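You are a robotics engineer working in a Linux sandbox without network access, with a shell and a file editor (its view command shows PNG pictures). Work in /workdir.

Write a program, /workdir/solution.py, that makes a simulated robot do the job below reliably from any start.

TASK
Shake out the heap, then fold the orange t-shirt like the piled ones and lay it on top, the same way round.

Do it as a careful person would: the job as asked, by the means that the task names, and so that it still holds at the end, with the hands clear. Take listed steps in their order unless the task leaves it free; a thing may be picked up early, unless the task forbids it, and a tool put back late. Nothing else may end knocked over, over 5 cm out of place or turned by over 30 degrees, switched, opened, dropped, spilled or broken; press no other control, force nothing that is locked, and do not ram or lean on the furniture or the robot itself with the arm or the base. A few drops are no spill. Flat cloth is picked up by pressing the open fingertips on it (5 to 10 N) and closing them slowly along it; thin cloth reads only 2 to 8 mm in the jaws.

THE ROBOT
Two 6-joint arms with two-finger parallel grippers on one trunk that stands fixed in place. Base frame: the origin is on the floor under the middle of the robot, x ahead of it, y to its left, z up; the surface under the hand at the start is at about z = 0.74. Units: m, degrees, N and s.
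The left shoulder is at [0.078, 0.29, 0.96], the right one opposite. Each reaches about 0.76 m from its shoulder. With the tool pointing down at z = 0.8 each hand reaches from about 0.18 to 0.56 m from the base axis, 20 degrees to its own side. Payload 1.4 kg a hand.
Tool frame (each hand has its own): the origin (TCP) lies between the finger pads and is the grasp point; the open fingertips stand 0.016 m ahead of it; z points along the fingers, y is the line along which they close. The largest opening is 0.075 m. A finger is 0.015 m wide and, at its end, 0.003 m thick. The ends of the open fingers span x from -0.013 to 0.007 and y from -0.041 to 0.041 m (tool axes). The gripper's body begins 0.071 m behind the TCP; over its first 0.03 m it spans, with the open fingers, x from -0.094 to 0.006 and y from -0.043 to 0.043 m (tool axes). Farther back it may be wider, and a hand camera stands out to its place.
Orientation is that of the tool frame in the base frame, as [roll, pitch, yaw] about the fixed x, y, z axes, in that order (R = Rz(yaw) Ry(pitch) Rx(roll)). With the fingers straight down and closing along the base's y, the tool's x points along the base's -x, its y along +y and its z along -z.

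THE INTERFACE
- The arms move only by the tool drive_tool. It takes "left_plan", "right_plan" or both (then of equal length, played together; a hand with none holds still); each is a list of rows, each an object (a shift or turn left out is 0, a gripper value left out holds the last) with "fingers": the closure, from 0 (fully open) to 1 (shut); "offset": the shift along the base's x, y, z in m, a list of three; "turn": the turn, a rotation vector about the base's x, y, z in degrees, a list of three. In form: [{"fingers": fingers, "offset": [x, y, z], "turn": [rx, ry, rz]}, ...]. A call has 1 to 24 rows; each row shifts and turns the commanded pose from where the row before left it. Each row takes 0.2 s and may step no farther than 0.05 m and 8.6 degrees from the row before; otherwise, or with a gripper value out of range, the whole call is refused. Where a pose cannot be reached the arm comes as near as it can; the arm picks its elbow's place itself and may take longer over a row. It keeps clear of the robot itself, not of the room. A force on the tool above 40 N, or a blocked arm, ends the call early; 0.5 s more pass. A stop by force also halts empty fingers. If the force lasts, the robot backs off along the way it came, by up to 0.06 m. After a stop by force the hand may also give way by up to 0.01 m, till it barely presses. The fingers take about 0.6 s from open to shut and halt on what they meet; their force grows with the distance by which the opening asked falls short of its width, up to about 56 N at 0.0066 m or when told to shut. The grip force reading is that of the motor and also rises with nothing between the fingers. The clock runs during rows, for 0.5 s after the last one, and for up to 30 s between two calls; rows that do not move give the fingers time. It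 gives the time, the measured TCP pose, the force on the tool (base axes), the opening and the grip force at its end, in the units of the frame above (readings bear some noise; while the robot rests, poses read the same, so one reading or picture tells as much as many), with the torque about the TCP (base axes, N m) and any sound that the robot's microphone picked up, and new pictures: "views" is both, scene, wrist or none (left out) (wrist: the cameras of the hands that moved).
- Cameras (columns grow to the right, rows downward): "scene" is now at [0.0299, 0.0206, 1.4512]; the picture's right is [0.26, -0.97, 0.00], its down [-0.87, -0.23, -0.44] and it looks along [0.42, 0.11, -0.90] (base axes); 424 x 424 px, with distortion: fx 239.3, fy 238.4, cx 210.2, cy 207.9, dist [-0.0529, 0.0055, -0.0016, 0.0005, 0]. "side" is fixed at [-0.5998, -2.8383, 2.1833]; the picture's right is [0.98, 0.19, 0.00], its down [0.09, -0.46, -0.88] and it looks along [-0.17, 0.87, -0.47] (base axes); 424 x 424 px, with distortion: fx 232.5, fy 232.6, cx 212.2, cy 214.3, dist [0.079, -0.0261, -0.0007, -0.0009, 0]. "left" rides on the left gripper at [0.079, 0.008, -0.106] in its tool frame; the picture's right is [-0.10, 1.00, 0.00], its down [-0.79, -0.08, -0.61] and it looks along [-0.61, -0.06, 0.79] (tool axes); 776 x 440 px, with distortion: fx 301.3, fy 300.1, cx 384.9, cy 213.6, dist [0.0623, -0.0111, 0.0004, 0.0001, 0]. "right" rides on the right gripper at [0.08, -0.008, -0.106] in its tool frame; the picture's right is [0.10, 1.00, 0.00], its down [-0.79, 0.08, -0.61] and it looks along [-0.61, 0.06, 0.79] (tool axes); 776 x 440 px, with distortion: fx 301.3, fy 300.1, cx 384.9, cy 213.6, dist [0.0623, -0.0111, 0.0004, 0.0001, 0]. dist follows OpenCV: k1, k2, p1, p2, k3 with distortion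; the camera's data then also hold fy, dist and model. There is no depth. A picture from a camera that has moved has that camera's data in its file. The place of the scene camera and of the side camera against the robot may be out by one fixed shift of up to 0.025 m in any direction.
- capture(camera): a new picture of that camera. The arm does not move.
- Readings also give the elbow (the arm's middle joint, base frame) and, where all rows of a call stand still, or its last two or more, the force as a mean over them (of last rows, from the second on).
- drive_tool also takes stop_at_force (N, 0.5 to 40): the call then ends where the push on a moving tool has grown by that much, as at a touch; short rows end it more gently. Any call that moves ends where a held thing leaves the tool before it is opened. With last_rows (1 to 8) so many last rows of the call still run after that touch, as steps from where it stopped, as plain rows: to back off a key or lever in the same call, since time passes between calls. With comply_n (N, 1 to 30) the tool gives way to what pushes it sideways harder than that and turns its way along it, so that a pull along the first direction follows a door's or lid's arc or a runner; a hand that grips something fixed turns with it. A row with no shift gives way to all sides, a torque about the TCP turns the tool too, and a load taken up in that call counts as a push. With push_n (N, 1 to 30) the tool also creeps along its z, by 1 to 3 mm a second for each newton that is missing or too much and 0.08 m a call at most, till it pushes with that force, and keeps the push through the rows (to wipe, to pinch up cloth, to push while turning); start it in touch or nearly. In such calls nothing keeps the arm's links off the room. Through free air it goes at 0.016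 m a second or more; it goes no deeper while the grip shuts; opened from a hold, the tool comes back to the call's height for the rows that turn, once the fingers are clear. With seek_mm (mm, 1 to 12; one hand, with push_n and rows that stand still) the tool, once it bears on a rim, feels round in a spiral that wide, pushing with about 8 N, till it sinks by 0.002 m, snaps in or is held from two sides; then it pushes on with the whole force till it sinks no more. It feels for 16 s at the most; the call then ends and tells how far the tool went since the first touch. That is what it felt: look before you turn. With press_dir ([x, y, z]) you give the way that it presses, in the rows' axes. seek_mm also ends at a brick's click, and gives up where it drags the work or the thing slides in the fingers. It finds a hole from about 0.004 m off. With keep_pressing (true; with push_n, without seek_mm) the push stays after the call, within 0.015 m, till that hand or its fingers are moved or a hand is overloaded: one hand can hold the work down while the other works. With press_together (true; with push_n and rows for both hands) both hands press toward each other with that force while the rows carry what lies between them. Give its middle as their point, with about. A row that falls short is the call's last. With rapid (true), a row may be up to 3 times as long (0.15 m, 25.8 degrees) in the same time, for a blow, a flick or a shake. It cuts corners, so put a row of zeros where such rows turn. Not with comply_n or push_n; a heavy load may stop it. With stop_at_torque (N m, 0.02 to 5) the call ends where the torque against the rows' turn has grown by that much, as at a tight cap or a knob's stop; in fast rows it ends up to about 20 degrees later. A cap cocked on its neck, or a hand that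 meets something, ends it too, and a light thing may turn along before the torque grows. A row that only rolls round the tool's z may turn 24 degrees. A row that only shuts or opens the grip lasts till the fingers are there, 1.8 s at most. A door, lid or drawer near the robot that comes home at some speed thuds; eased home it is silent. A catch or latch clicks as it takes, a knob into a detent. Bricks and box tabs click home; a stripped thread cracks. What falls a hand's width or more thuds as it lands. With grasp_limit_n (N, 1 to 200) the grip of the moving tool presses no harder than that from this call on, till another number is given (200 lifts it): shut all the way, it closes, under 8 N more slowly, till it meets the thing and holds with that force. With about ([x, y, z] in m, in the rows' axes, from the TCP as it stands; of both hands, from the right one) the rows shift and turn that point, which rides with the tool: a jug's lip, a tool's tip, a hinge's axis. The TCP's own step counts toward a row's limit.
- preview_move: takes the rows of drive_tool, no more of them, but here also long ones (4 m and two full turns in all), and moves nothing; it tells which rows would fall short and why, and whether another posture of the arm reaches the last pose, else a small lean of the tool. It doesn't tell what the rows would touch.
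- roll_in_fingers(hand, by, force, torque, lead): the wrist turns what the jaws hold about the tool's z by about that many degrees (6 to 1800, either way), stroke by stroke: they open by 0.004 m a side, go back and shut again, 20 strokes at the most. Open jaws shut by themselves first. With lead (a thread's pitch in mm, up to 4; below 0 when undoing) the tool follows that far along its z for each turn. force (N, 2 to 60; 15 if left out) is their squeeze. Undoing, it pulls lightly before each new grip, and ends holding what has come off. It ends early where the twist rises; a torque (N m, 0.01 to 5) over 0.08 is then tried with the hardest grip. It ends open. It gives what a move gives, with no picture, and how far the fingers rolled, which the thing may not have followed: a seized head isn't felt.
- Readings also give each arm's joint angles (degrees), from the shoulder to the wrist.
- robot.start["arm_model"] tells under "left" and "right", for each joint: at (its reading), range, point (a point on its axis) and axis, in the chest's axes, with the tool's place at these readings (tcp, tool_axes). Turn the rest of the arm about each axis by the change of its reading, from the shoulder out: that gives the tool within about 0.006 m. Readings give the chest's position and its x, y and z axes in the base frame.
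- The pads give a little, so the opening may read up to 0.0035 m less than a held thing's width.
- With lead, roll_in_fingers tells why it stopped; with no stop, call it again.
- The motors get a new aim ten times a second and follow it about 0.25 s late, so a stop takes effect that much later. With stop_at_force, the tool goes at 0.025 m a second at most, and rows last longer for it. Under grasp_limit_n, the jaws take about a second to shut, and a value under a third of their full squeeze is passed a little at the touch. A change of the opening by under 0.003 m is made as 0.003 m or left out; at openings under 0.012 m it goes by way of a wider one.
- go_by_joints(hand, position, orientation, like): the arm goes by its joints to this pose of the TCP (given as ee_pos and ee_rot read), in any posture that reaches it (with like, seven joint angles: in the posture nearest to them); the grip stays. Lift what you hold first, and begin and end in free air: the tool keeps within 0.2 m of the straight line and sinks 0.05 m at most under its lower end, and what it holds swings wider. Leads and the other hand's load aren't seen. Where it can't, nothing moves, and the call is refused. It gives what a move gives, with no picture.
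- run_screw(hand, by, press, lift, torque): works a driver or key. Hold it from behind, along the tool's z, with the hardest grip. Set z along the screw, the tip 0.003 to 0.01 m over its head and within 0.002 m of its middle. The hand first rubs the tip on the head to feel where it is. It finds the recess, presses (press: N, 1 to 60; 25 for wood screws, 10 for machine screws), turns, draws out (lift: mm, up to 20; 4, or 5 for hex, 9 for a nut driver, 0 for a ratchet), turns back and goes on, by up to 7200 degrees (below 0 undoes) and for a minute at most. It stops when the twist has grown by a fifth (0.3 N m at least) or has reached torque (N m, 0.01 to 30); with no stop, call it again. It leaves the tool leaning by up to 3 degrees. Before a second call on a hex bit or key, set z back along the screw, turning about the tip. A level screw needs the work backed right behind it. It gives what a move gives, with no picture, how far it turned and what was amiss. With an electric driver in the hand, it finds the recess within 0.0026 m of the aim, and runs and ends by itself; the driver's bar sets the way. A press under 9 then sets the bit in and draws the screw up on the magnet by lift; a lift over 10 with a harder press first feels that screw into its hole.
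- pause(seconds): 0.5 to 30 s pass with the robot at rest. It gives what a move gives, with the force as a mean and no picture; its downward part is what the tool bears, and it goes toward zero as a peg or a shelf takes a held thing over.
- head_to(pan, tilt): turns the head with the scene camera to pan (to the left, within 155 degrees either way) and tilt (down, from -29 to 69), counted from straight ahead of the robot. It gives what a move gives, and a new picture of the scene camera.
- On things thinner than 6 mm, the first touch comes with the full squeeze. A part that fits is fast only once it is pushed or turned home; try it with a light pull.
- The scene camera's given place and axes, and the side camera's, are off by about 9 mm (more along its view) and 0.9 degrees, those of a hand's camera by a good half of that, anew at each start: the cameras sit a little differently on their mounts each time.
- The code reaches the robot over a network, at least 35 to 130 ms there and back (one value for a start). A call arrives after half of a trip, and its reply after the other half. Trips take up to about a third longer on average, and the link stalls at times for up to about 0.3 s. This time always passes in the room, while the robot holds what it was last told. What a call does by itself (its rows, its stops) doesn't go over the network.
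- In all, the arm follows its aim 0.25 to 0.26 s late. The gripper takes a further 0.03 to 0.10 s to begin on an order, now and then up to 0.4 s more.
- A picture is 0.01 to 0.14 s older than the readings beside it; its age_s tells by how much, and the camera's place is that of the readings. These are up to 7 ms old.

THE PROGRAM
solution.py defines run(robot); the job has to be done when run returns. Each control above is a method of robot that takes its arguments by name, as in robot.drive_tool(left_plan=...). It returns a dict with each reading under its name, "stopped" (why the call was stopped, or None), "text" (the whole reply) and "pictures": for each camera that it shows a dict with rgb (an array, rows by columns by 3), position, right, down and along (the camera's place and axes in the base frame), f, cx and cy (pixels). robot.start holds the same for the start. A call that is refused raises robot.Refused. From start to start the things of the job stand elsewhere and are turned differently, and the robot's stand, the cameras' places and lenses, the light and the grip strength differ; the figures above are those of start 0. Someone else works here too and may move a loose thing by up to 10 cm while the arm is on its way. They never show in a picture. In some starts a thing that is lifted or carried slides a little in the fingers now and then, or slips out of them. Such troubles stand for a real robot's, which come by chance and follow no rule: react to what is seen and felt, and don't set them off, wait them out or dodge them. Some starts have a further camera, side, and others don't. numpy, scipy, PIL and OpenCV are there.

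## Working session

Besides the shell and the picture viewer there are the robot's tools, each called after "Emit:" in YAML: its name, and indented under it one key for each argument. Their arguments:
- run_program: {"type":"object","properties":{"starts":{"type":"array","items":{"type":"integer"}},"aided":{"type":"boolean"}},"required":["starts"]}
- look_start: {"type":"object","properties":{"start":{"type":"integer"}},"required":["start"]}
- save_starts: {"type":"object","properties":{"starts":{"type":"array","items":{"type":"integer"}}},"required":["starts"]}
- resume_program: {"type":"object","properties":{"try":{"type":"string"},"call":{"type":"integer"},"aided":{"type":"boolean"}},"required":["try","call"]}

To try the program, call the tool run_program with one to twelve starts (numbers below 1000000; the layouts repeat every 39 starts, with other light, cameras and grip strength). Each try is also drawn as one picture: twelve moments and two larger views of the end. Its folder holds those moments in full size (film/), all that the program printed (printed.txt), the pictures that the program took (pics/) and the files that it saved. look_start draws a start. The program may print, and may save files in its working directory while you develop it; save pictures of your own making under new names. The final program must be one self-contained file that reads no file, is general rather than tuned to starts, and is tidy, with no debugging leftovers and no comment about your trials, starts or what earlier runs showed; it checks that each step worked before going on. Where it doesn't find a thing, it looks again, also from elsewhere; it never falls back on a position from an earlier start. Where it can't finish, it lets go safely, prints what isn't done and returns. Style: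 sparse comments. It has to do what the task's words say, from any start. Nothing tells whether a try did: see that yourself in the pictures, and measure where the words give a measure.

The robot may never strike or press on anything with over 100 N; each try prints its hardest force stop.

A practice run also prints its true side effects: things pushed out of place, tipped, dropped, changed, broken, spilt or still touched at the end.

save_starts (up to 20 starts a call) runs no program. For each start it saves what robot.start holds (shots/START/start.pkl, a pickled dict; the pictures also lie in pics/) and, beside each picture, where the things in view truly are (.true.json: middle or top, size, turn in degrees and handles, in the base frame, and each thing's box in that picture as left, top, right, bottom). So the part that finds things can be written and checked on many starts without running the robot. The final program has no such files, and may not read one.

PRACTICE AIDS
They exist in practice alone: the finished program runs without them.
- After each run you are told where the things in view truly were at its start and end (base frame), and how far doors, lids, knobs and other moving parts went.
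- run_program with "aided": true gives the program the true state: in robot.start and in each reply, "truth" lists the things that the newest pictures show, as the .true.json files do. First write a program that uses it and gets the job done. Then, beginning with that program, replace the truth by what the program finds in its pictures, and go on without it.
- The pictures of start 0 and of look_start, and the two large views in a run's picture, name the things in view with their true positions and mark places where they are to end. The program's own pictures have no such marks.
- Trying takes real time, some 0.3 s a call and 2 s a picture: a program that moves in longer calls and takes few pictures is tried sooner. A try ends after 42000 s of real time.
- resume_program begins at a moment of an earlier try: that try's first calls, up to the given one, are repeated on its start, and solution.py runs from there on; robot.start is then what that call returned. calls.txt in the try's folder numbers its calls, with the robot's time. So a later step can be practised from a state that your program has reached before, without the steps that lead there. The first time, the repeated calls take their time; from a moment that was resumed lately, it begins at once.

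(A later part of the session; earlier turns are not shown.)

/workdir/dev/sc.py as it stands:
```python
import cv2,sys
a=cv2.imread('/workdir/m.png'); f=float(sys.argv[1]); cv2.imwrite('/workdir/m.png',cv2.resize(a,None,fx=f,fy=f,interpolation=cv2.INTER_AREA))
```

```bash
cd /workdir; cat dev/p4_job.py; echo ------; cat dev/x.py; echo ------; cat dev/dbg.py; echo -----; cat dev/v.py
```

```text
# ---------------------------------------------------------------- the job

FLOOR = TABLE + .002
GAZES = ((-8, 62), (-22, 58), (8, 58))
TRAY_HALF_WIDTH = .115
P = dict(hem_in=.014, hem_open=.04, hem_end=-15, taut=.004, cup=15, tilt=60, tilt_s=54, depth=.032, clasp=.015, nose=10, roll=45,
         corner=.008, cuff=.014, open=.036, loop_hem=-.012, loop_cuff=.028, shoulder=.022, over=.0, turn=135)


def opposed(frame, z, half, pitch=0, toe=0):
    """Hands leaning in from the two sides, closing along the shirt; pitch and toe swing the fingers ahead."""
    both = turn([0, 0, frame.angle]) @ turn([0, -pitch, 0])
    return {hand: (frame(0, SIDE[hand] * half, z), both @ facing((toe - 90) * SIDE[hand], 18)) for hand in HANDS}


def flanking(frame, z, half, tilt, pitch=0):
    """Hands tilted in from the two sides, one finger over the other."""
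    both = turn([0, 0, frame.angle]) @ turn([0, -pitch, 0])
    return {hand: (frame(0, SIDE[hand] * half, z), both @ facing(0, 0, -SIDE[hand] * tilt)) for hand in HANDS}


def rolled(frame, z, half, tilt, roll):
    """Flanking hands, rolled to turn an end over; the right one is upside down, to have room for that."""
    (left, upright), (right, inverted) = flanking(frame, z, half, tilt).values()
    return {'left': (left, upright @ turn([0, 0, -min(roll, 112)])),
            'right': (right, turn([0, 0, -24]) @ inverted @ turn([0, 0, roll + 180]))}


def arch(start, end):
    """Poses on a flat arch from one to the other."""
    return [{hand: (tip + (end[hand][0] - tip) * (1 - np.cos(np.pi * share)) / 2
                    + UP * .4 * np.linalg.norm(end[hand][0] - tip) * np.sin(np.pi * share),
                    turn(turn_between(attitude, end[hand][1]) * share) @ attitude)
             for hand, (tip, attitude) in start.items()} for share in np.linspace(0, 1, 7)[1:]]


def reaching(hand, tip):
    """The attitude in which that hand most easily gets to a place on the table."""
    way = tip[:2] - vec(.06, .3 * SIDE[hand])
    heading = np.degrees(np.arctan2(way[1], way[0]))
    return facing(heading * np.interp(np.linalg.norm(way), (.5, .65), (.3, 1)),
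                  np.interp(np.linalg.norm(way), (.3, .5, .7), (0, 15, 48)))


class Job:
    def __init__(self, robot):
        self.robot, self.arms = robot, Arms(robot)
        self.gaze, self.camera_shift, self.camera_turn = None, np.zeros(3), np.eye(3)
        self.scene = self.shirt = self.pile = None

    def view(self, reading):
        view = View(reading['pictures']['scene'])
        view.position, view.axes = view.position + self.camera_shift, view.axes @ self.camera_turn
        return view

    def see(self, scene):
        self.scene, self.shirt, self.pile = scene, Shirt(scene), find_pile(scene)
        return self.pile is not None and self.shirt.area > .005

    def look(self):
        self.arms.park()
        for gaze in GAZES:
            reading = (self.robot.capture(camera='scene') if gaze == self.gaze
                       else self.robot.head_to(pan=gaze[0], tilt=gaze[1]))
            self.gaze = gaze
            if self.see(self.view(reading)):
                return
        raise Failed('the shirt and the pile are not both in sight')

    def calibrate(self):
        """Sets the head's camera right by what the hands' cameras see from close by."""
        arms, scene, shirt = self.arms, self.scene, self.shirt.spread()
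        arms.travel(arrange({'left': (shirt(-.02, 0, .79), facing(shirt.angle, -10)),
                             'right': (self.pile(0, 0, .83), facing(self.pile.angle, -10))}),
                    rest=1, views='wrist')
        views = [(hand_view(arms.reading['pictures'][hand], *arms.pose(hand), arms.reading[hand + '_finger_gap']),
                  arms.pose(hand)[0], vec(.004, .004, .004, 3, 3, 3)) for hand in HANDS]
        rough = scene.moved(np.r_[offset_between(scene, views[0][0], ORANGE, TABLE + .005), 0, 0, 0], scene.position)
        self.see(rough)
        cameras, _ = adjust([(rough, rough.position, vec(.02, .02, .02, .7, .7, .7))] + views,
                            [(ORANGE, FLAT_EDGES, self.shirt.spread()), (TEAL, PILE_EDGES, self.pile)],
                            (.025, .02, .012, .008, .006))
        self.camera_shift = cameras[0].position - scene.position
        self.camera_turn = scene.axes.T @ cameras[0].axes
        self.see(cameras[0])
        arms.go(arrange(shifted(arms.aim, UP * .07)))

    def carry(self, *wishes, **options):
        self.arms.carry(*[arrange(wish, pile=self.pile) for wish in wishes], **options)

    def take(self, wish, opening=.045):
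        poses = arrange(wish, level=True, pile=self.pile)
        self.arms.travel(arrange(shifted(parted(poses, .025), UP * .1), pile=self.pile))
        for _ in range(3):
            if self.arms.pinch(poses, opening):
                return poses
            self.arms.let_go()
        raise Failed('the fingers got no hold of the shirt')

    def clasp(self, wish):
        """Takes the two side edges, which lie 0.035 m outside the wished poses."""
        arms = self.arms
        outer = parted(wish, .047)
        fitted = arrange(jaws(shifted(parted(wish, .012), UP * .005), .02), jaws(outer, .05),
                         jaws(shifted(outer, UP * .03), .05), pile=self.pile)
        poses = {hand: (outer[hand][0], fitted[hand][1]) for hand in HANDS}
        arms.travel(arrange(shifted(parted(poses, .02), UP * .12), pile=self.pile))
        if not arms.clasp(poses, .05, P['depth']):
            raise Failed('the fingers got no hold of the folded shirt')

    def berth(self):
        """Where the middle of the shirt can lie with room for a hand between it and the pile."""
        rim = max(self.pile(x - self.pile.x, TRAY_HALF_WIDTH)[1] for x in (.34, .42))
        return Frame(.38, max(rim + .175, .06), 5)

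    def shake_out(self, shirt):
        """Lifts the shirt by its hem, shakes it and lays it face down with the collar toward the robot."""
        grip, place = shirt.moved(HEM + P['hem_in']), self.berth().moved(0, .07)
        held = self.take(opposed(grip, FLOOR, .11), opening=P['hem_open'])
        half = np.linalg.norm(self.arms.pose('left')[0] - self.arms.pose('right')[0]) / 2 + P['taut']

        def holding(frame, height, pitch):
            return opposed(frame, FLOOR + height, half, pitch, P['cup'])

        self.carry(shifted(held, UP * .08 + shirt.axes[0] * .01), holding(grip.moved(.12), .26, 20),
                   holding(place.moved(-.06), .4, 30), speed=.2)
        high = arrange(holding(place.moved(-.06), .42, 30))
        low = shifted(high, -UP * .045)
        self.arms.play([high, low] * 3 + [low] * 2, rapid=True)
        self.carry(holding(place.moved(-.14), .37, 20), speed=.12)
        self.carry(*[holding(place.moved(along), height, pitch) for along, height, pitch in (
            (-.13, .33, 20), (-.055, .26, 15), (.06, .155, 10), (.15, .07, 0), (.2, .014, P['hem_end']))], speed=.15)
        self.arms.let_go()
        return place

    def fold_side(self, back, side, goal):
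        """Draws the shirt taut to the goal by a hem corner and a cuff, and lays that side over the back."""
        hem = self.shirt.reach(back, side * .1, 1) - .02
        cuff = self.shirt.cuff(back, side, P['cuff'])
        if cuff is None:
            raise Failed('a sleeve is hidden')
        corner = back(hem, self.shirt.edge(back, hem, side) - side * P['corner'], FLOOR)
        held = self.take({'left': (corner, facing(back.angle, 25)),
                          'right': (back(*cuff, FLOOR), reaching('right', back(*cuff)))}, opening=P['open'])
        roll = turn(goal.axes[0] * side * P['roll'])
        taut, laid = {}, {}
        for hand, along, out, loop, rise in (('left', hem, .135 - P['corner'], P['loop_hem'], .012),
                                             ('right', min(cuff[0], -.0075) - .008, .1925 - .85 * P['cuff'], P['loop_cuff'], .025)):
            attitude = held[hand][1]
            out -= abs(attitude[:, 1] @ back.axes[1]) * P['open'] / 2
            taut[hand] = goal(along, side * out, FLOOR + rise), attitude
            laid[hand] = goal(along, side * (.163 + loop - out), FLOOR + .018), roll @ attitude
        taut, laid = arrange(taut, pile=self.pile), arrange(laid)
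        self.carry(shifted(held, UP * .012), taut, speed=.1)
        self.carry(*arch(taut, laid), speed=.1)
        self.arms.let_go()

    def fold_over(self, strip, length):
        """Carries the shoulders over on to the hem."""
        along = np.mean([self.shirt.reach(strip, across, -1) for across in (-.065, .065)]) + P['shoulder']
        right, left = (self.shirt.edge(strip, along + .005, side) for side in (-1, 1))
        grip, half = strip.moved(along, (left + right) / 2), (left - right) / 2
        self.clasp(rolled(grip, FLOOR, half - .035, P['tilt_s'], 0))
        half += .016 - P['depth']
        start = arrange(rolled(grip, FLOOR + .02, half, P['tilt_s'], 0), pile=self.pile)
        laid = arrange(rolled(strip.moved(-along + P['over']), FLOOR + .025, half, 50, P['turn']), pile=self.pile)
        self.carry(start, *arch(start, laid), speed=.12)
        self.arms.unclasp()
        return strip.moved(length / 2)

    def stack(self, packet, half):
        """Takes the folded shirt by its two side edges and sets it on the pile."""
        arms, along, nose = self.arms, P['clasp'], P['nose']
        grip, place = packet.moved(along), self.pile.moved(along)
        self.clasp(flanking(grip, FLOOR, half - .035, P['tilt']))
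        half += .016 - P['depth']
        self.carry(flanking(grip, .8, half, P['tilt'], nose), flanking(grip, .92, half, 50, nose), speed=.1)
        self.carry(*[flanking(grip.toward(place, share), .92, half, 50, nose) for share in (.25, .5, .75, 1)], speed=.15)
        self.carry(flanking(place.moved(.012), .85, half, 50, nose), flanking(place.moved(.008), .825, half, 50, nose * .7),
                   flanking(place, PILE_TOP + .008, half, 50), speed=.05)
        arms.unclasp()

    def do(self):
        self.look()
        self.calibrate()
        self.shake_out(self.shirt.spread())
        self.look()
        back = self.shirt.face_down()
        goal = self.berth().moved(back.x - .38)
        self.fold_side(back, -1, goal)
        self.look()
        back = goal.moved(0, self.shirt.edge(goal, .12, 1) - .135)
        self.fold_side(back, 1, back.moved(0, .022))
        self.look()
        strip, length, half = self.shirt.box(back.angle, TABLE + .015)
        place = self.fold_over(strip, length)
        self.look()
        packet, length, half = self.shirt.box(place.angle, TABLE + .025)
        self.stack(packet, half)
        self.arms.park()


def run(robot):
    Job(robot).do()
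------
P.update(ac=.135, ins=.01, endp=25, taut=.004)
VARIANTS = [dict(mode=0, pitch=-30), dict(mode=1, pitch=0), dict(mode=2)]
def spanning(frame, z, half, pitch, toe, lean):
    both = turn([0, 0, frame.angle]) @ turn([0, -pitch, 0])
    return {hand: (frame(0, SIDE[hand] * half, z), both @ facing((toe - 90) * SIDE[hand], lean)) for hand in HANDS}
def shake_out(self, shirt):
    al = np.interp(P['ac'], (.056, .113, .216), (.13, .103, .045)) - P['ins']
    grip, place = shirt.moved(al), self.berth().moved(-.005, .03)
    L = al - HEM
    wish = {}
    for hand in HANDS:
        tip = grip(0, SIDE[hand] * P['ac'], FLOOR); way = tip[:2] - vec(.06, .3 * SIDE[hand]); far = np.linalg.norm(way)
        head = np.degrees(np.arctan2(way[1], way[0])); w = np.interp(far, (.55, .72), (0, 1))
        wish[hand] = tip, facing((1 - w) * (shirt.angle - 60 * SIDE[hand]) + w * head, np.interp(far, (.45, .55, .72), (20, 30, 55)))
    held = self.take(wish, opening=.04)
    half = np.linalg.norm(self.arms.pose('left')[0] - self.arms.pose('right')[0]) / 2 + P['taut']
    def holding(frame, height, pitch): return spanning(frame, FLOOR + height, half, pitch, 25, 25)
    self.carry(shifted(held, UP * .06 - shirt.axes[0] * .015), holding(grip.moved(-.11), .24, 20), holding(place.moved(.14), .38, 30), speed=.2)
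    high = arrange(holding(place.moved(.14), .41, 30)); low = shifted(high, -UP * .045)
    self.arms.play([high, low] * 3 + [low] * 2, rapid=True)
    self.carry(holding(place.moved(L + .02), L + .035, 50), speed=.12, views='scene')
    self.carry(*[holding(place.moved(L - d), L - d + e, pitch) for d, e, pitch in ((0, -.0, 50), (.07, .005, 45), (.18, .015, 35), (L - .05, .02, 30), (L, .012, P['endp']))][:0],
               *[holding(place.moved(a), h, pitch) for a, h, pitch in ((L, L, 50), (L - .07, L - .065, 45), (L - .18, L - .165, 35), (.05, .07, 30), (0, .012, P['endp']))], speed=.15, views='both')
    self.arms.let_go()
    return place
Job.shake_out = shake_out
def do(self):
    self.look(); self.calibrate(); place = self.shake_out(self.shirt.spread()); self.look()
    sh = self.shirt
    place = place.moved(0, (sh.edge(place, .13, 1) + sh.edge(place, .13, -1)) / 2)
    fold = sh.reach(place, 0, -1)
    self.unroll(place.moved(fold), .352 - (sh.reach(place, 0, 1) - fold)); self.look()
def stroke(self, fold, flap, hand, across, opening=0.):
    arms = self.arms; other = HANDS[hand == 'left']
    pin = fold(.2, -across * .5, FLOOR + .001)
    start = flap + (.008 if P['mode'] != 1 else -.03)
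    def at(a, c, z):
        if opening: return {other: (fold(.24, 0, FLOOR), facing(fold.angle - 50, 40)), hand: (fold(a, c, z), facing(fold.angle, -5))}
        return {other: (pin, facing(fold.angle - 50 * SIDE[other], 35)), hand: spanning(fold.moved(a), z, abs(c), P['pitch'], 0, 18)[hand]}
    end = at(-flap - .005, across * 1.15, FLOOR)
    poses = arrange(at(start, across, FLOOR + .002), end, pile=self.pile)
    arms.travel(arrange(shifted(parted(poses, .02), UP * .1)), openings=[opening])
    arms.go(shifted(poses, UP * .03)); arms.press(poses, {other: 7, hand: 2.5})
    z = arms.pose(hand)[0][2] - .007
    attitude = poses[hand][1]
    arms.go({hand: (vec(*poses[hand][0][:2], z), attitude)}, {hand: (vec(*(end[hand][0][:2] + poses[hand][0][:2]) / 2, z), attitude)}, speed=.08, views='wrist')
    arms.go({hand: (vec(*end[hand][0][:2], z - .002), attitude)}, speed=.08, views='wrist')
    arms.go(arrange(shifted({other: poses[other], hand: (end[hand][0], attitude)}, UP * .05)))
    arms.go(arrange(shifted(parted(arms.aim, .02), UP * .06)))
def unroll(self, fold, flap):
    log('flap', flap)
    if P['mode'] == 2: stroke(self, fold, flap, 'right', 0, .075)
    else:
        stroke(self, fold, flap, 'right', -.06); stroke(self, fold, flap, 'left', .06)
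Job.unroll = unroll
Job.do = do
def closeup(spy): pass
------


# ================================================================ development only
import os, time, traceback, pickle
START = int(os.getcwd().split('start')[-1].split('_')[0]) if 'start' in os.getcwd() else 0
LOG = open('log.txt', 'w')
def log(*a): print(*a, file=LOG, flush=True)
def truth_frames(T):
    o = [t for t in T if 'orange' in t['name']]; p = [t for t in T if 'teal' in t['name']]
    return (o[0] if o else None), (Frame(*p[0]['centre'][:2], p[0]['yaw'] + 90) if p else None)
def fs(f): return 'None' if f is None else '(%.3f %.3f %.1f)' % (f.x, f.y, f.angle)
class Spy:
    def __init__(s, robot): s.robot = robot; s.start = robot.start; s.Refused = robot.Refused; s.t0 = time.time(); s.job = None; s.n = 0; s.T = robot.start.get('truth')
    def __getattr__(s, name):
        def call(**k):
            fr = [f.name for f in traceback.extract_stack()[:-1] if f.name not in ('<module>', 'run', 'run0', 'play', 'go', '<listcomp>', 'see')]
            fr = fr[fr.index('do') + 1:] if 'do' in fr else fr[-3:]
            tag = '>'.join(fr)
            if name == 'drive_tool' and 'views' not in k:
                for key, v in SPY_VIEWS.items():
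                    if tag.startswith(key[0]) and key[1] in tag: k['views'] = v
            r = getattr(s.robot, name)(**k); s.n += 1
            line = '%03d %-28s t=%.0f/%.0f' % (s.n, tag, r.get('time', 0), time.time() - s.t0)
            if name == 'drive_tool':
                for h in HANDS:
                    if h + '_plan' in k:
                        R = Rotation.from_euler('xyz', r[h + '_ee_rot'], degrees=True).as_matrix(); p = np.array(r[h + '_ee_pos']) + TIP * R[:, 2]
                        line += ' | %s %s e%s F%s g%.4f' % (h[0], p.round(3), ((p - s.job.arms.aim[h][0]) * 1e3).round().astype(int), np.round(r.get(h + '_mean force', r[h + '_force'])).astype(int), r[h + '_finger_gap'])
            log(line)
            if r.get('stopped') or 'short by' in r.get('text', ''):
                t = [l for l in r['text'].split('\n') if 'short by' in l or 'stopped in' in l]; log('   !!', t); print('!!', s.n, tag, str(t)[:160])
            if r.get('truth') and r.get('pictures'):
                s.T = r['truth']; o, p = truth_frames(s.T)
                if o: log('      T', 'c',  o['centre'], 'top', o['top_z'], 'open', o['lies_open'], 'neck', o['neck'], 'own', o['own_corners'], 'pile', fs(p), 'corners', o['corners'])
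            return r
        return call
SPY_VIEWS = {('fold_over', 'carry'): 'both', ('fold_over', 'clasp'): 'wrist', ('fold_side', 'carry'): 'both', ('stack', 'carry'): 'both'}
see0 = Job.see
def see(self, scene):
    ok = see0(self, scene); pickle.dump(scene, open('see%03d.pkl' % self.robot.n, 'wb'), protocol=4) if 0 else np.savez_compressed('see%03d.npz' % self.robot.n, rgb=(scene.rgb - 3).round().clip(0, 255).astype(np.uint8), position=scene.position, axes=scene.axes, focal=scene.focal, centre=scene.centre, lens=scene.lens); sh = self.shirt; sp = sh.spread(); hv = None
    msg = 'see: pile %s area %.4f' % (fs(self.pile), sh.area)
    if sp: msg += ' spread %s ov %.3f hem %s' % (fs(sp), overlap(sh.mask, drawn(SHIRT, sp)), [round(float(sh.reach(sp, a, -1)), 3) for a in (.1, 0, -.1)])
    if sh.area < .07: bx = sh.box(15, TABLE + .02); msg += ' box %s %.3f x %.3f' % (fs(bx[0]), 2 * bx[1], 2 * bx[2]); print(msg[msg.index(' box'):])
    if hv: msg += ' halved %s fold %.3f slope %.2f hemtips %s' % (fs(hv[0]), hv[1], hv[2], [round(float(sh.reach(hv[0], a, 1)), 3) for a in (.125, -.125)])
    if self.robot.T:
        o, p = truth_frames(self.robot.T); f = sp or (hv and hv[0])
        if p and self.pile: msg += ' | pile err %s %.1f' % ((p.local(self.pile(0, 0))[:2] * 1e3).round(), self.pile.angle - p.angle)
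        if o and f: msg += ' neck %s open %.2f top %.3f hem %s' % ((f.local(np.array(o['neck']))[:2] * 1e3).round(), o['lies_open'], o['top_z'], (f.local(np.array(o['own_corners'][:2]))[:, :2] * 1e3).round().tolist())
    log('   ', msg)
    return ok
Job.see = see
init0 = Job.__init__
def init(self, robot): init0(self, robot); robot.job = self
Job.__init__ = init
run0 = run
def closeup(spy):
    job = spy.job; p = job.pile
    if spy.T: p = truth_frames(spy.T)[1] or p
    job.arms.travel(arrange({'right': (p(-.05, 0, .92), facing(p.angle, -5))}), views='wrist', openings=[.075])
    job.arms.travel(arrange({'right': (p(-.12, 0, .87), facing(p.angle, 25))}), views='wrist')
    job.arms.park(views='scene')
    pickle.dump((job.camera_shift, job.camera_turn), open('cam.pkl', 'wb'))
    o, p = truth_frames(spy.T or [])
    if o and p: print('END c', (p.local(np.array(o['centre']))[:2] * 1e3).round(), 'top', o['top_z'], 'neck', (p.local(np.array(o['neck']))[:2] * 1e3).round())
def run(robot):
    spy = Spy(robot)
    if 'VARIANTS' in globals(): P.update(VARIANTS[START // 39 % len(VARIANTS)])
    try: run0(spy)
    except Failed as e: print('FAILED', e); return
    closeup(spy)
-----
VARIANTS = [{}]
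```

```bash
cd /workdir; dev/mk.sh dev/x.py; cat dev/gp.py dev/dry2.py dev/st.py dev/ev.py dev/wp.py dev/dry.py
```

```text
910 solution.py
# gp.py cols dirs : top views with grip (cyan) and release (magenta) points of the step that follows / precedes
import sys,glob,re
sys.path.insert(0,'/workdir/dev'); from sv import *
ims=[]; idx=eval(sys.argv[1]+',')
for d in sys.argv[3:]:
    L=[l for l in open(d+'/log.txt') if re.match(r'\d\d\d ',l)]
    fs=sorted(glob.glob(d+'/see*.npz')); ns=[int(f[-7:-4]) for f in fs]+[999]
    def pts(l): return [np.array(m.split(),float) for m in re.findall(r'\| [lr] \[([^\]]*)\]',l)]
    for i in idx:
        if i>=len(fs): ims.append(ims[0]*0); continue
        s=.0015; im=rect(load(fs[i]),Frame(0,0,0),.746,(.2,.7),(-.14,.38),s)
        nxt=[l for l in L if ns[i]<int(l[:3])<ns[i+1]]; prv=[l for l in L if ns[i-1]<int(l[:3])<ns[i]]
        g=[l for l in nxt if re.search(r'>(pinch|clasp) ',l)]; r=[l for l in prv if '>carry' in l]
        for ls,c in ((g,(0,255,255)),(r,(255,0,255))):
            for p in (pts(ls[-1]) if ls else []): cv2.drawMarker(im,(int((.38-p[1])/s),int((.7-p[0])/s)),c,0,9,1)
        cv2.putText(im,d.split('start')[-1]+':'+fs[i][-7:-4],(2,12),0,.45,(255,255,0),1); ims.append(im)
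sheet(ims,int(sys.argv[2]))
import sys; sys.path.insert(0,'/workdir/dev')
src=open('/workdir/dev/dry.py').read(); exec(src[:src.index("if __name__")]); exec(open('/workdir/dev/x.py').read())
log=lambda *a:0
for n in map(int,sys.argv[1:]):
    P.update(VARIANTS[n//39%len(VARIANTS)])
    r=Fake(n); j=Job(r); S,j.pile=tf(r.truth); r.pile=j.pile; a=j.arms
    a.park(); a.travel(arrange({'left': (S(-.02, 0, .86), facing(S.angle, -10)),'right': (j.pile(0, 0, .9), facing(j.pile.angle, -10))}))
    S=j.shake_out(S); a.park(); j.unroll(S,.07); a.park(); print(n,r.stats)
# st.py dirs : strip, packet on the table (rectified), end close-ups
import sys,glob
sys.path.insert(0,'/workdir/dev'); from sv import *
rows=[]
for d in sys.argv[1:]:
    fs=sorted(glob.glob(d+'/see*.npz')); r=[]
    for f,z in zip(fs[-2:],(.75,.76)):
        v=load(f); sh=Shirt(v); b=sh.box(15,TABLE+.02)[0]
        r.append(rect(v,b,z,(-.19,.19),(-.13,.13),.38/230)[:230,:,::-1])
    rs=sorted(glob.glob(d+'/pics/*_right.png'))
    r.append(cv2.resize(cv2.imread(rs[-2])[10:290,235:535][::-1,::-1],(246,230),interpolation=cv2.INTER_AREA))
    r=np.ascontiguousarray(np.hstack(r)); cv2.putText(r,d.split('start')[-1],(2,14),0,.5,(0,255,255),1); rows.append(r)
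while len(rows)%2: rows.append(rows[0]*0)
cv2.imwrite('/workdir/m.png',np.vstack([np.hstack(rows[i:i+2]) for i in range(0,len(rows),2)]))
# ev.py dirs : calibrated end views in the pile frame
import sys,glob,re,pickle,json
sys.path.insert(0,'/workdir/dev'); from sv import *
import vis
ims=[]
for d in sys.argv[1:]:
    sh,tw=pickle.load(open(d+'/cam.pkl','rb')); v=View(vis.load(sorted(glob.glob(d+'/pics/*_scene.png'))[-1])); v.position=v.position+sh; v.axes=v.axes@tw
    fr=Frame(*map(float,re.findall(r'pile \(([^)]*)\)',''.join(l for l in open(d+'/log.txt') if ' T c' in l))[-1].split()))
    im=rect(v,fr,.825,(-.14,.14),(-.14,.14),.0008)
    for e,c in ((0,(0,255,255)),(.025,(255,0,255))):
        cv2.rectangle(im,(int((.14-.0815-e)/.0008),int((.14-.089-e)/.0008)),(int((.14+.0815+e)/.0008),int((.14+.089+e)/.0008)),c,1)
    cv2.putText(im,d.split('start')[-1],(2,12),0,.45,(255,255,0),1); ims.append(im)
sheet(ims,4 if len(ims)>6 else 3)
# wp.py cam cols crop 'idx,...' dirs : pictures of a camera by index
import sys,glob,cv2,numpy as np
cam,cols,idx=sys.argv[1],int(sys.argv[2]),eval(sys.argv[3]+','); ims=[]
for d in sys.argv[4:]:
    fs=sorted(glob.glob(d+f'/pics/*_{cam}.png'))
    for i in idx:
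        f=fs[min(i,len(fs)-1)]; a=cv2.imread(f); a=(a[60:330,180:590] if cam!='scene' else a[90:290,90:340]).copy()
        if cam=='scene': a=cv2.resize(a,None,fx=1.4,fy=1.4)
        else: a=cv2.resize(a,None,fx=.85,fy=.85,interpolation=cv2.INTER_AREA)
        cv2.putText(a,d.split('start')[-1]+':'+f.split('/')[-1][:3],(2,14),0,.5,(0,255,255),1); ims.append(a)
while len(ims)%cols: ims.append(ims[0]*0)
cv2.imwrite('/workdir/m.png',np.vstack([np.hstack(ims[i:i+cols]) for i in range(0,len(ims),cols)]))
import sys,os,pickle,json,numpy as np,traceback
from scipy.spatial.transform import Rotation as Rot
exec(''.join(open(f'/workdir/dev/{n}.py').read() for n in('p1_base','p2_arm','p3_see','p4_job')))
def tf(T):
    o=[t for t in T if 'orange' in t['name']][0]; c=np.array(o['own_corners']); hem=c[:2].mean(0); d=o['neck']-hem; a=np.degrees(np.arctan2(d[1],d[0]))
    p=[t for t in T if 'teal' in t['name']][0]
    return Frame(*hem[:2],a).moved(.219),Frame(*p['centre'][:2],p['yaw']+90)
class Fake:
    class Refused(Exception): pass
    def __init__(s,n):
        s.start=pickle.load(open(f'/workdir/shots/{n%39}/start.pkl','rb'))
        s.truth=json.load(open(f'/workdir/shots/{n%39}/pics/000_scene.true.json'))['things']
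        s.r=dict(s.start,stopped=None,text=''); s.stats={}; s.pile=None
        s.p={h:np.array(s.r[h+'_ee_pos']) for h in HANDS}
        s.R={h:Rot.from_euler('xyz',s.r[h+'_ee_rot'],degrees=True) for h in s.p}
    def drive_tool(s,left_plan=None,right_plan=None,rapid=False,**k):
        s.r=dict(s.r); st=traceback.extract_stack(); fr=[f for f in st if f.filename=='<string>']
        tag='%s:%d>%s'%(fr[0].name,fr[0].lineno,fr[1].name if len(fr)>2 else '')
        for i in range(len(left_plan or right_plan)):
            A={}
            for h,pl in(('left',left_plan),('right',right_plan)):
                if pl:
                    row=pl[i]; m=3 if rapid else 1
                    if np.linalg.norm(row['offset'])>.05*m or np.linalg.norm(row['turn'])>8.6*m: print('REFUSED',tag,row)
                    s.p[h]=s.p[h]+row['offset']; s.R[h]=Rot.from_rotvec(row['turn'],degrees=True)*s.R[h]
                    if 'fingers' in row: s.r[h+'_finger_gap']=round(max(.004,.075*(1-row['fingers'])),4)
                R=s.R[h].as_matrix(); tip=s.p[h]+TIP*R[:,2]; A[h]=a=Posture(h,tip,R)
                tr=a.clearance
                s.note(tag,'slack'+h[0],a.slack,-2); s.note(tag,'trunk'+h[0],tr*1e3,4)
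                if 'travel' in [f.name for f in fr]: s.note(tag,'z'+h[0],(tip[2]-(.82 if np.linalg.norm(s.pile.local(tip)[:2])<.16 else .75))*1e3,8)
                p=s.p[h].copy(); p[2]=max(p[2],.743-.016*R[2,2])
                s.r[h+'_ee_pos']=p.tolist(); s.r[h+'_ee_rot']=s.R[h].as_euler('xyz',degrees=True).tolist(); s.r[h+'_force']=[0,0,7]
            s.note(tag,'gap',gaps(A['left'].balls[None],A['right'].balls[None])[0,0]*1e3,25)
        s.r['time']+=.5+.2*len(left_plan or right_plan)
        return s.r
    def note(s,tag,k,v,lim):
        if v<lim: d=s.stats.setdefault(tag,{}); d[k]=min(d.get(k,1e9),round(float(v)))
if __name__=='__main__':
  for n in (map(int,sys.argv[1:]) if sys.argv[1:] else range(20)):
    r=Fake(n); j=Job(r); S,j.pile=tf(r.truth); r.pile=j.pile; a=j.arms
    a.park()
    a.travel(arrange({'left': (S(-.02, 0, .79), facing(S.angle, -10)),'right': (j.pile(0, 0, .83), facing(j.pile.angle, -10))})); a.go(arrange(shifted(a.aim,UP*.07)))
    def shape(c,f): sh=Shirt.__new__(Shirt); sh.mask=drawn(c,f); j.shirt=sh
    S=j.shake_out(S).moved(.02); a.park(); shape(SHIRT*(-1,1),S); G=j.berth().moved(.02); j.fold_side(S,-1,G); a.park()
    shape(SHIRT*(-1,1),G); S=G.moved(0,.022); j.fold_side(G,1,S); a.park(); shape(np.c_[-SHIRT[:,0],SHIRT[:,1].clip(-.08,.08)],S)
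    S=j.fold_over(S.moved(.039),.18); a.park(); j.stack(S,.083); a.park()
    print(n,'t %.0f'%(r.r['time']),r.stats)
```

Emit:
run_program:
  starts: [1,10,3,40,49,42,79,88,81]
  aided: true

```text
start 1: the program ran to its end; ended at 75 s after 32 calls; force stops 0; side effects: none; picture: runs/034_start1/film.png
truly, at the start (base frame, m): orange baby t-shirt middle [0.498, 0.038, 0.742], its own corners (two of the hem, then the upper outer ends) [[0.31, 0.165, 0.742], [0.321, -0.104, 0.744], [0.594, -0.167, 0.743], [0.576, 0.251, 0.743]], the middle of its top edge [0.658, 0.045, 0.742], 100% lying open; folded teal t-shirt middle [0.431, -0.394, 0.794], turned -63.0 degrees; folded blue t-shirt middle [0.433, -0.39, 0.774], turned -63.0 degrees; folded cream t-shirt middle [0.432, -0.393, 0.754], turned -64.0 degrees; clothes tray middle [0.432, -0.393, 0.746], turned -63.0 degrees
truly, at the end (base frame, m): orange baby t-shirt middle [0.404, 0.088, 0.745], its own corners (two of the hem, then the upper outer ends) [[0.521, 0.245, 0.742], [0.598, -0.006, 0.749], [0.361, -0.107, 0.746], [0.268, 0.253, 0.745]], the middle of its top edge [0.345, 0.081, 0.761], 81% lying open; folded teal t-shirt middle [0.431, -0.394, 0.794], turned -63.0 degrees; folded blue t-shirt middle [0.433, -0.39, 0.774], turned -63.0 degrees; folded cream t-shirt middle [0.432, -0.393, 0.754], turned -64.0 degrees; clothes tray middle [0.432, -0.393, 0.746], turned -63.0 degrees

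start 10: the program ran to its end; ended at 73 s after 32 calls; force stops 0; side effects: none; picture: runs/034_start10/film.png
truly, at the start (base frame, m): orange baby t-shirt middle [0.402, 0.195, 0.742], its own corners (two of the hem, then the upper outer ends) [[0.199, 0.295, 0.742], [0.248, 0.03, 0.744], [0.526, 0.005, 0.743], [0.451, 0.416, 0.743]], the middle of its top edge [0.561, 0.224, 0.742], 100% lying open; folded teal t-shirt middle [0.368, -0.249, 0.794], turned -89.0 degrees; folded blue t-shirt middle [0.373, -0.247, 0.774], turned -89.0 degrees; folded cream t-shirt middle [0.369, -0.251, 0.754], turned -90.0 degrees; clothes tray middle [0.369, -0.248, 0.746], turned -89.0 degrees
truly, at the end (base frame, m): orange baby t-shirt middle [0.392, 0.081, 0.744], its own corners (two of the hem, then the upper outer ends) [[0.537, 0.219, 0.752], [0.58, -0.027, 0.75], [0.339, -0.117, 0.744], [0.273, 0.26, 0.744]], the middle of its top edge [0.266, 0.06, 0.742], 89% lying open; folded teal t-shirt middle [0.368, -0.249, 0.794], turned -89.0 degrees; folded blue t-shirt middle [0.373, -0.247, 0.774], turned -89.0 degrees; folded cream t-shirt middle [0.369, -0.251, 0.754], turned -90.0 degrees; clothes tray middle [0.369, -0.248, 0.746], turned -89.0 degrees

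start 3: the program ran to its end; ended at 72 s after 32 calls; force stops 0; side effects: none; picture: runs/034_start3/film.png
truly, at the start (base frame, m): orange baby t-shirt middle [0.411, 0.136, 0.742], its own corners (two of the hem, then the upper outer ends) [[0.251, 0.295, 0.742], [0.212, 0.029, 0.744], [0.468, -0.084, 0.743], [0.528, 0.33, 0.743]], the middle of its top edge [0.571, 0.112, 0.742], 100% lying open; folded teal t-shirt middle [0.327, -0.293, 0.794], turned -93.0 degrees; folded blue t-shirt middle [0.33, -0.294, 0.774], turned -92.0 degrees; folded cream t-shirt middle [0.327, -0.298, 0.754], turned -93.0 degrees; clothes tray middle [0.328, -0.293, 0.746], turned -93.0 degrees
truly, at the end (base frame, m): orange baby t-shirt middle [0.393, 0.096, 0.746], its own corners (two of the hem, then the upper outer ends) [[0.501, 0.246, 0.753], [0.586, 0.009, 0.751], [0.346, -0.096, 0.747], [0.297, 0.261, 0.753]], the middle of its top edge [0.339, 0.071, 0.757], 77% lying open; folded teal t-shirt middle [0.327, -0.293, 0.794], turned -93.0 degrees; folded blue t-shirt middle [0.33, -0.294, 0.774], turned -92.0 degrees; folded cream t-shirt middle [0.327, -0.298, 0.754], turned -93.0 degrees; clothes tray middle [0.328, -0.293, 0.746], turned -93.0 degrees

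start 40: the program ran to its end; ended at 61 s after 26 calls; force stops 2, the hardest at 42 N; side effects: none; picture: runs/034_start40/film.png
truly, at the start (base frame, m): orange baby t-shirt middle [0.498, 0.038, 0.742], its own corners (two of the hem, then the upper outer ends) [[0.31, 0.165, 0.742], [0.321, -0.104, 0.744], [0.594, -0.167, 0.743], [0.576, 0.251, 0.743]], the middle of its top edge [0.658, 0.045, 0.742], 100% lying open; folded teal t-shirt middle [0.431, -0.394, 0.794], turned -63.0 degrees; folded blue t-shirt middle [0.433, -0.39, 0.774], turned -63.0 degrees; folded cream t-shirt middle [0.432, -0.393, 0.754], turned -64.0 degrees; clothes tray middle [0.432, -0.393, 0.746], turned -63.0 degrees
truly, at the end (base frame, m): orange baby t-shirt middle [0.444, 0.104, 0.745], its own corners (two of the hem, then the upper outer ends) [[0.632, 0.22, 0.742], [0.583, -0.037, 0.751], [0.324, -0.072, 0.744], [0.421, 0.286, 0.756]], the middle of its top edge [0.384, 0.073, 0.747], 78% lying open
!! 25 unroll>stroke>travel ['stopped in row 8 (right hand): the force on the tool passed its limit at 40 N (the readings are from after the stop) (hand on the other arm); the commanded po
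!! 26 unroll>stroke>travel ['stopped in row 4 (right hand): the force on the tool passed its limit at 42 N (the readings are from after the stop) (hand on the other arm); the commanded po
FAILED the hands could not get to their place

start 49: the program ran to its end; ended at 72 s after 33 calls; force stops 1, the hardest at 41 N; side effects: none; picture: runs/034_start49/film.png
truly, at the start (base frame, m): orange baby t-shirt middle [0.402, 0.195, 0.742], its own corners (two of the hem, then the upper outer ends) [[0.199, 0.295, 0.742], [0.248, 0.03, 0.744], [0.526, 0.005, 0.743], [0.451, 0.416, 0.743]], the middle of its top edge [0.561, 0.224, 0.742], 100% lying open; folded teal t-shirt middle [0.368, -0.249, 0.794], turned -89.0 degrees; folded blue t-shirt middle [0.373, -0.247, 0.774], turned -89.0 degrees; folded cream t-shirt middle [0.369, -0.251, 0.754], turned -90.0 degrees; clothes tray middle [0.369, -0.248, 0.746], turned -89.0 degrees
truly, at the end (base frame, m): orange baby t-shirt middle [0.413, 0.082, 0.743], its own corners (two of the hem, then the upper outer ends) [[0.545, 0.24, 0.749], [0.611, -0.009, 0.751], [0.369, -0.117, 0.749], [0.281, 0.25, 0.748]], the middle of its top edge [0.276, 0.039, 0.742], 93% lying open; folded teal t-shirt middle [0.368, -0.249, 0.794], turned -89.0 degrees; folded blue t-shirt middle [0.373, -0.247, 0.774], turned -89.0 degrees; folded cream t-shirt middle [0.369, -0.251, 0.754], turned -90.0 degrees; clothes tray middle [0.369, -0.248, 0.746], turned -89.0 degrees
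!! 24 unroll>stroke>travel ['stopped in row 8 (right hand): the force on the tool passed its limit at 41 N (the readings are from after the stop) (hand on the other arm); the commanded po

start 42: the program ran to its end; ended at 57 s after 25 calls; force stops 2, the hardest at 43 N; side effects: none; picture: runs/034_start42/film.png
truly, at the start (base frame, m): orange baby t-shirt middle [0.411, 0.136, 0.742], its own corners (two of the hem, then the upper outer ends) [[0.251, 0.295, 0.742], [0.212, 0.029, 0.744], [0.468, -0.084, 0.743], [0.528, 0.33, 0.743]], the middle of its top edge [0.571, 0.112, 0.742], 100% lying open; folded teal t-shirt middle [0.327, -0.293, 0.794], turned -93.0 degrees; folded blue t-shirt middle [0.33, -0.294, 0.774], turned -92.0 degrees; folded cream t-shirt middle [0.327, -0.298, 0.754], turned -93.0 degrees; clothes tray middle [0.328, -0.293, 0.746], turned -93.0 degrees
truly, at the end (base frame, m): orange baby t-shirt middle [0.438, 0.1, 0.745], its own corners (two of the hem, then the upper outer ends) [[0.614, 0.235, 0.749], [0.593, -0.027, 0.746], [0.346, -0.087, 0.745], [0.403, 0.269, 0.753]], the middle of its top edge [0.346, 0.064, 0.77], 81% lying open; folded teal t-shirt middle [0.327, -0.293, 0.794], turned -93.0 degrees; folded blue t-shirt middle [0.33, -0.294, 0.774], turned -92.0 degrees; folded cream t-shirt middle [0.327, -0.298, 0.754], turned -93.0 degrees; clothes tray middle [0.328, -0.293, 0.746], turned -93.0 degrees
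!! 24 unroll>stroke>travel ['stopped in row 8 (left hand): the force on the tool passed its limit at 43 N (the readings are from after the stop) (hand on the other arm); the commanded pos
!! 25 unroll>stroke>travel ['stopped in row 5 (right hand): the force on the tool passed its limit at 42 N (the readings are from after the stop) (hand on the other arm); the commanded po
FAILED the hands could not get to their place

start 79: the program ran to its end; ended at 57 s after 25 calls; force stops 0; side effects: none; picture: runs/034_start79/film.png
truly, at the start (base frame, m): orange baby t-shirt middle [0.498, 0.038, 0.742], its own corners (two of the hem, then the upper outer ends) [[0.31, 0.165, 0.742], [0.321, -0.104, 0.744], [0.594, -0.167, 0.743], [0.576, 0.251, 0.743]], the middle of its top edge [0.658, 0.045, 0.742], 100% lying open; folded teal t-shirt middle [0.431, -0.394, 0.794], turned -63.0 degrees; folded blue t-shirt middle [0.433, -0.39, 0.774], turned -63.0 degrees; folded cream t-shirt middle [0.432, -0.393, 0.754], turned -64.0 degrees; clothes tray middle [0.432, -0.393, 0.746], turned -63.0 degrees
truly, at the end (base frame, m): orange baby t-shirt middle [0.323, 0.086, 0.743], its own corners (two of the hem, then the upper outer ends) [[0.504, 0.172, 0.742], [0.429, -0.077, 0.75], [0.209, -0.047, 0.667], [0.344, 0.288, 0.753]], the middle of its top edge [0.287, 0.09, 0.758], 69% lying open; folded teal t-shirt middle [0.431, -0.394, 0.794], turned -63.0 degrees; folded blue t-shirt middle [0.433, -0.39, 0.774], turned -63.0 degrees; folded cream t-shirt middle [0.432, -0.393, 0.754], turned -64.0 degrees; clothes tray middle [0.432, -0.393, 0.746], turned -63.0 degrees
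 box (0.339 0.062 55.4) 0.349 x 0.243

start 88: the program ran to its end; ended at 58 s after 25 calls; force stops 0; side effects: none; picture: runs/034_start88/film.png
truly, at the start (base frame, m): orange baby t-shirt middle [0.402, 0.195, 0.742], its own corners (two of the hem, then the upper outer ends) [[0.199, 0.295, 0.742], [0.248, 0.03, 0.744], [0.526, 0.005, 0.743], [0.451, 0.416, 0.743]], the middle of its top edge [0.561, 0.223, 0.742], 100% lying open; folded teal t-shirt middle [0.368, -0.249, 0.794], turned -89.0 degrees; folded blue t-shirt middle [0.373, -0.247, 0.774], turned -89.0 degrees; folded cream t-shirt middle [0.369, -0.251, 0.754], turned -90.0 degrees; clothes tray middle [0.369, -0.249, 0.746], turned -89.0 degrees
truly, at the end (base frame, m): orange baby t-shirt middle [0.288, 0.07, 0.745], its own corners (two of the hem, then the upper outer ends) [[0.486, 0.124, 0.742], [0.392, -0.112, 0.744], [0.138, -0.08, 0.759], [0.297, 0.283, 0.758]], the middle of its top edge [0.266, 0.076, 0.746], 79% lying open; folded teal t-shirt middle [0.368, -0.249, 0.794], turned -89.0 degrees; folded blue t-shirt middle [0.373, -0.247, 0.774], turned -89.0 degrees; folded cream t-shirt middle [0.369, -0.251, 0.754], turned -90.0 degrees; clothes tray middle [0.369, -0.249, 0.746], turned -89.0 degrees

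start 81: the program ran to its end; ended at 59 s after 25 calls; force stops 0; side effects: none; picture: runs/034_start81/film.png
truly, at the start (base frame, m): orange baby t-shirt middle [0.412, 0.135, 0.742], its own corners (two of the hem, then the upper outer ends) [[0.251, 0.295, 0.742], [0.212, 0.029, 0.744], [0.468, -0.084, 0.743], [0.528, 0.33, 0.743]], the middle of its top edge [0.571, 0.112, 0.742], 100% lying open; folded teal t-shirt middle [0.327, -0.293, 0.794], turned -93.0 degrees; folded blue t-shirt middle [0.33, -0.294, 0.774], turned -92.0 degrees; folded cream t-shirt middle [0.327, -0.298, 0.754], turned -93.0 degrees; clothes tray middle [0.328, -0.293, 0.746], turned -93.0 degrees
truly, at the end (base frame, m): orange baby t-shirt middle [0.314, 0.093, 0.746], its own corners (two of the hem, then the upper outer ends) [[0.473, 0.217, 0.742], [0.46, -0.04, 0.743], [0.196, -0.089, 0.746], [0.316, 0.279, 0.759]], the middle of its top edge [0.268, 0.085, 0.756], 75% lying open; folded teal t-shirt middle [0.327, -0.293, 0.794], turned -93.0 degrees; folded blue t-shirt middle [0.33, -0.294, 0.774], turned -92.0 degrees; folded cream t-shirt middle [0.327, -0.298, 0.754], turned -93.0 degrees; clothes tray middle [0.328, -0.293, 0.746], turned -93.0 degrees
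```

```bash
cd /workdir; ls runs | sed 's/_.*//' | uniq | tail -8; python3 dev/gp.py 2,3 6 runs/034_start{1,10,3,40,49,42,79,88,81}; python3 dev/sc.py .7
```

```text
024
025
026
027
028
029
030
034
```

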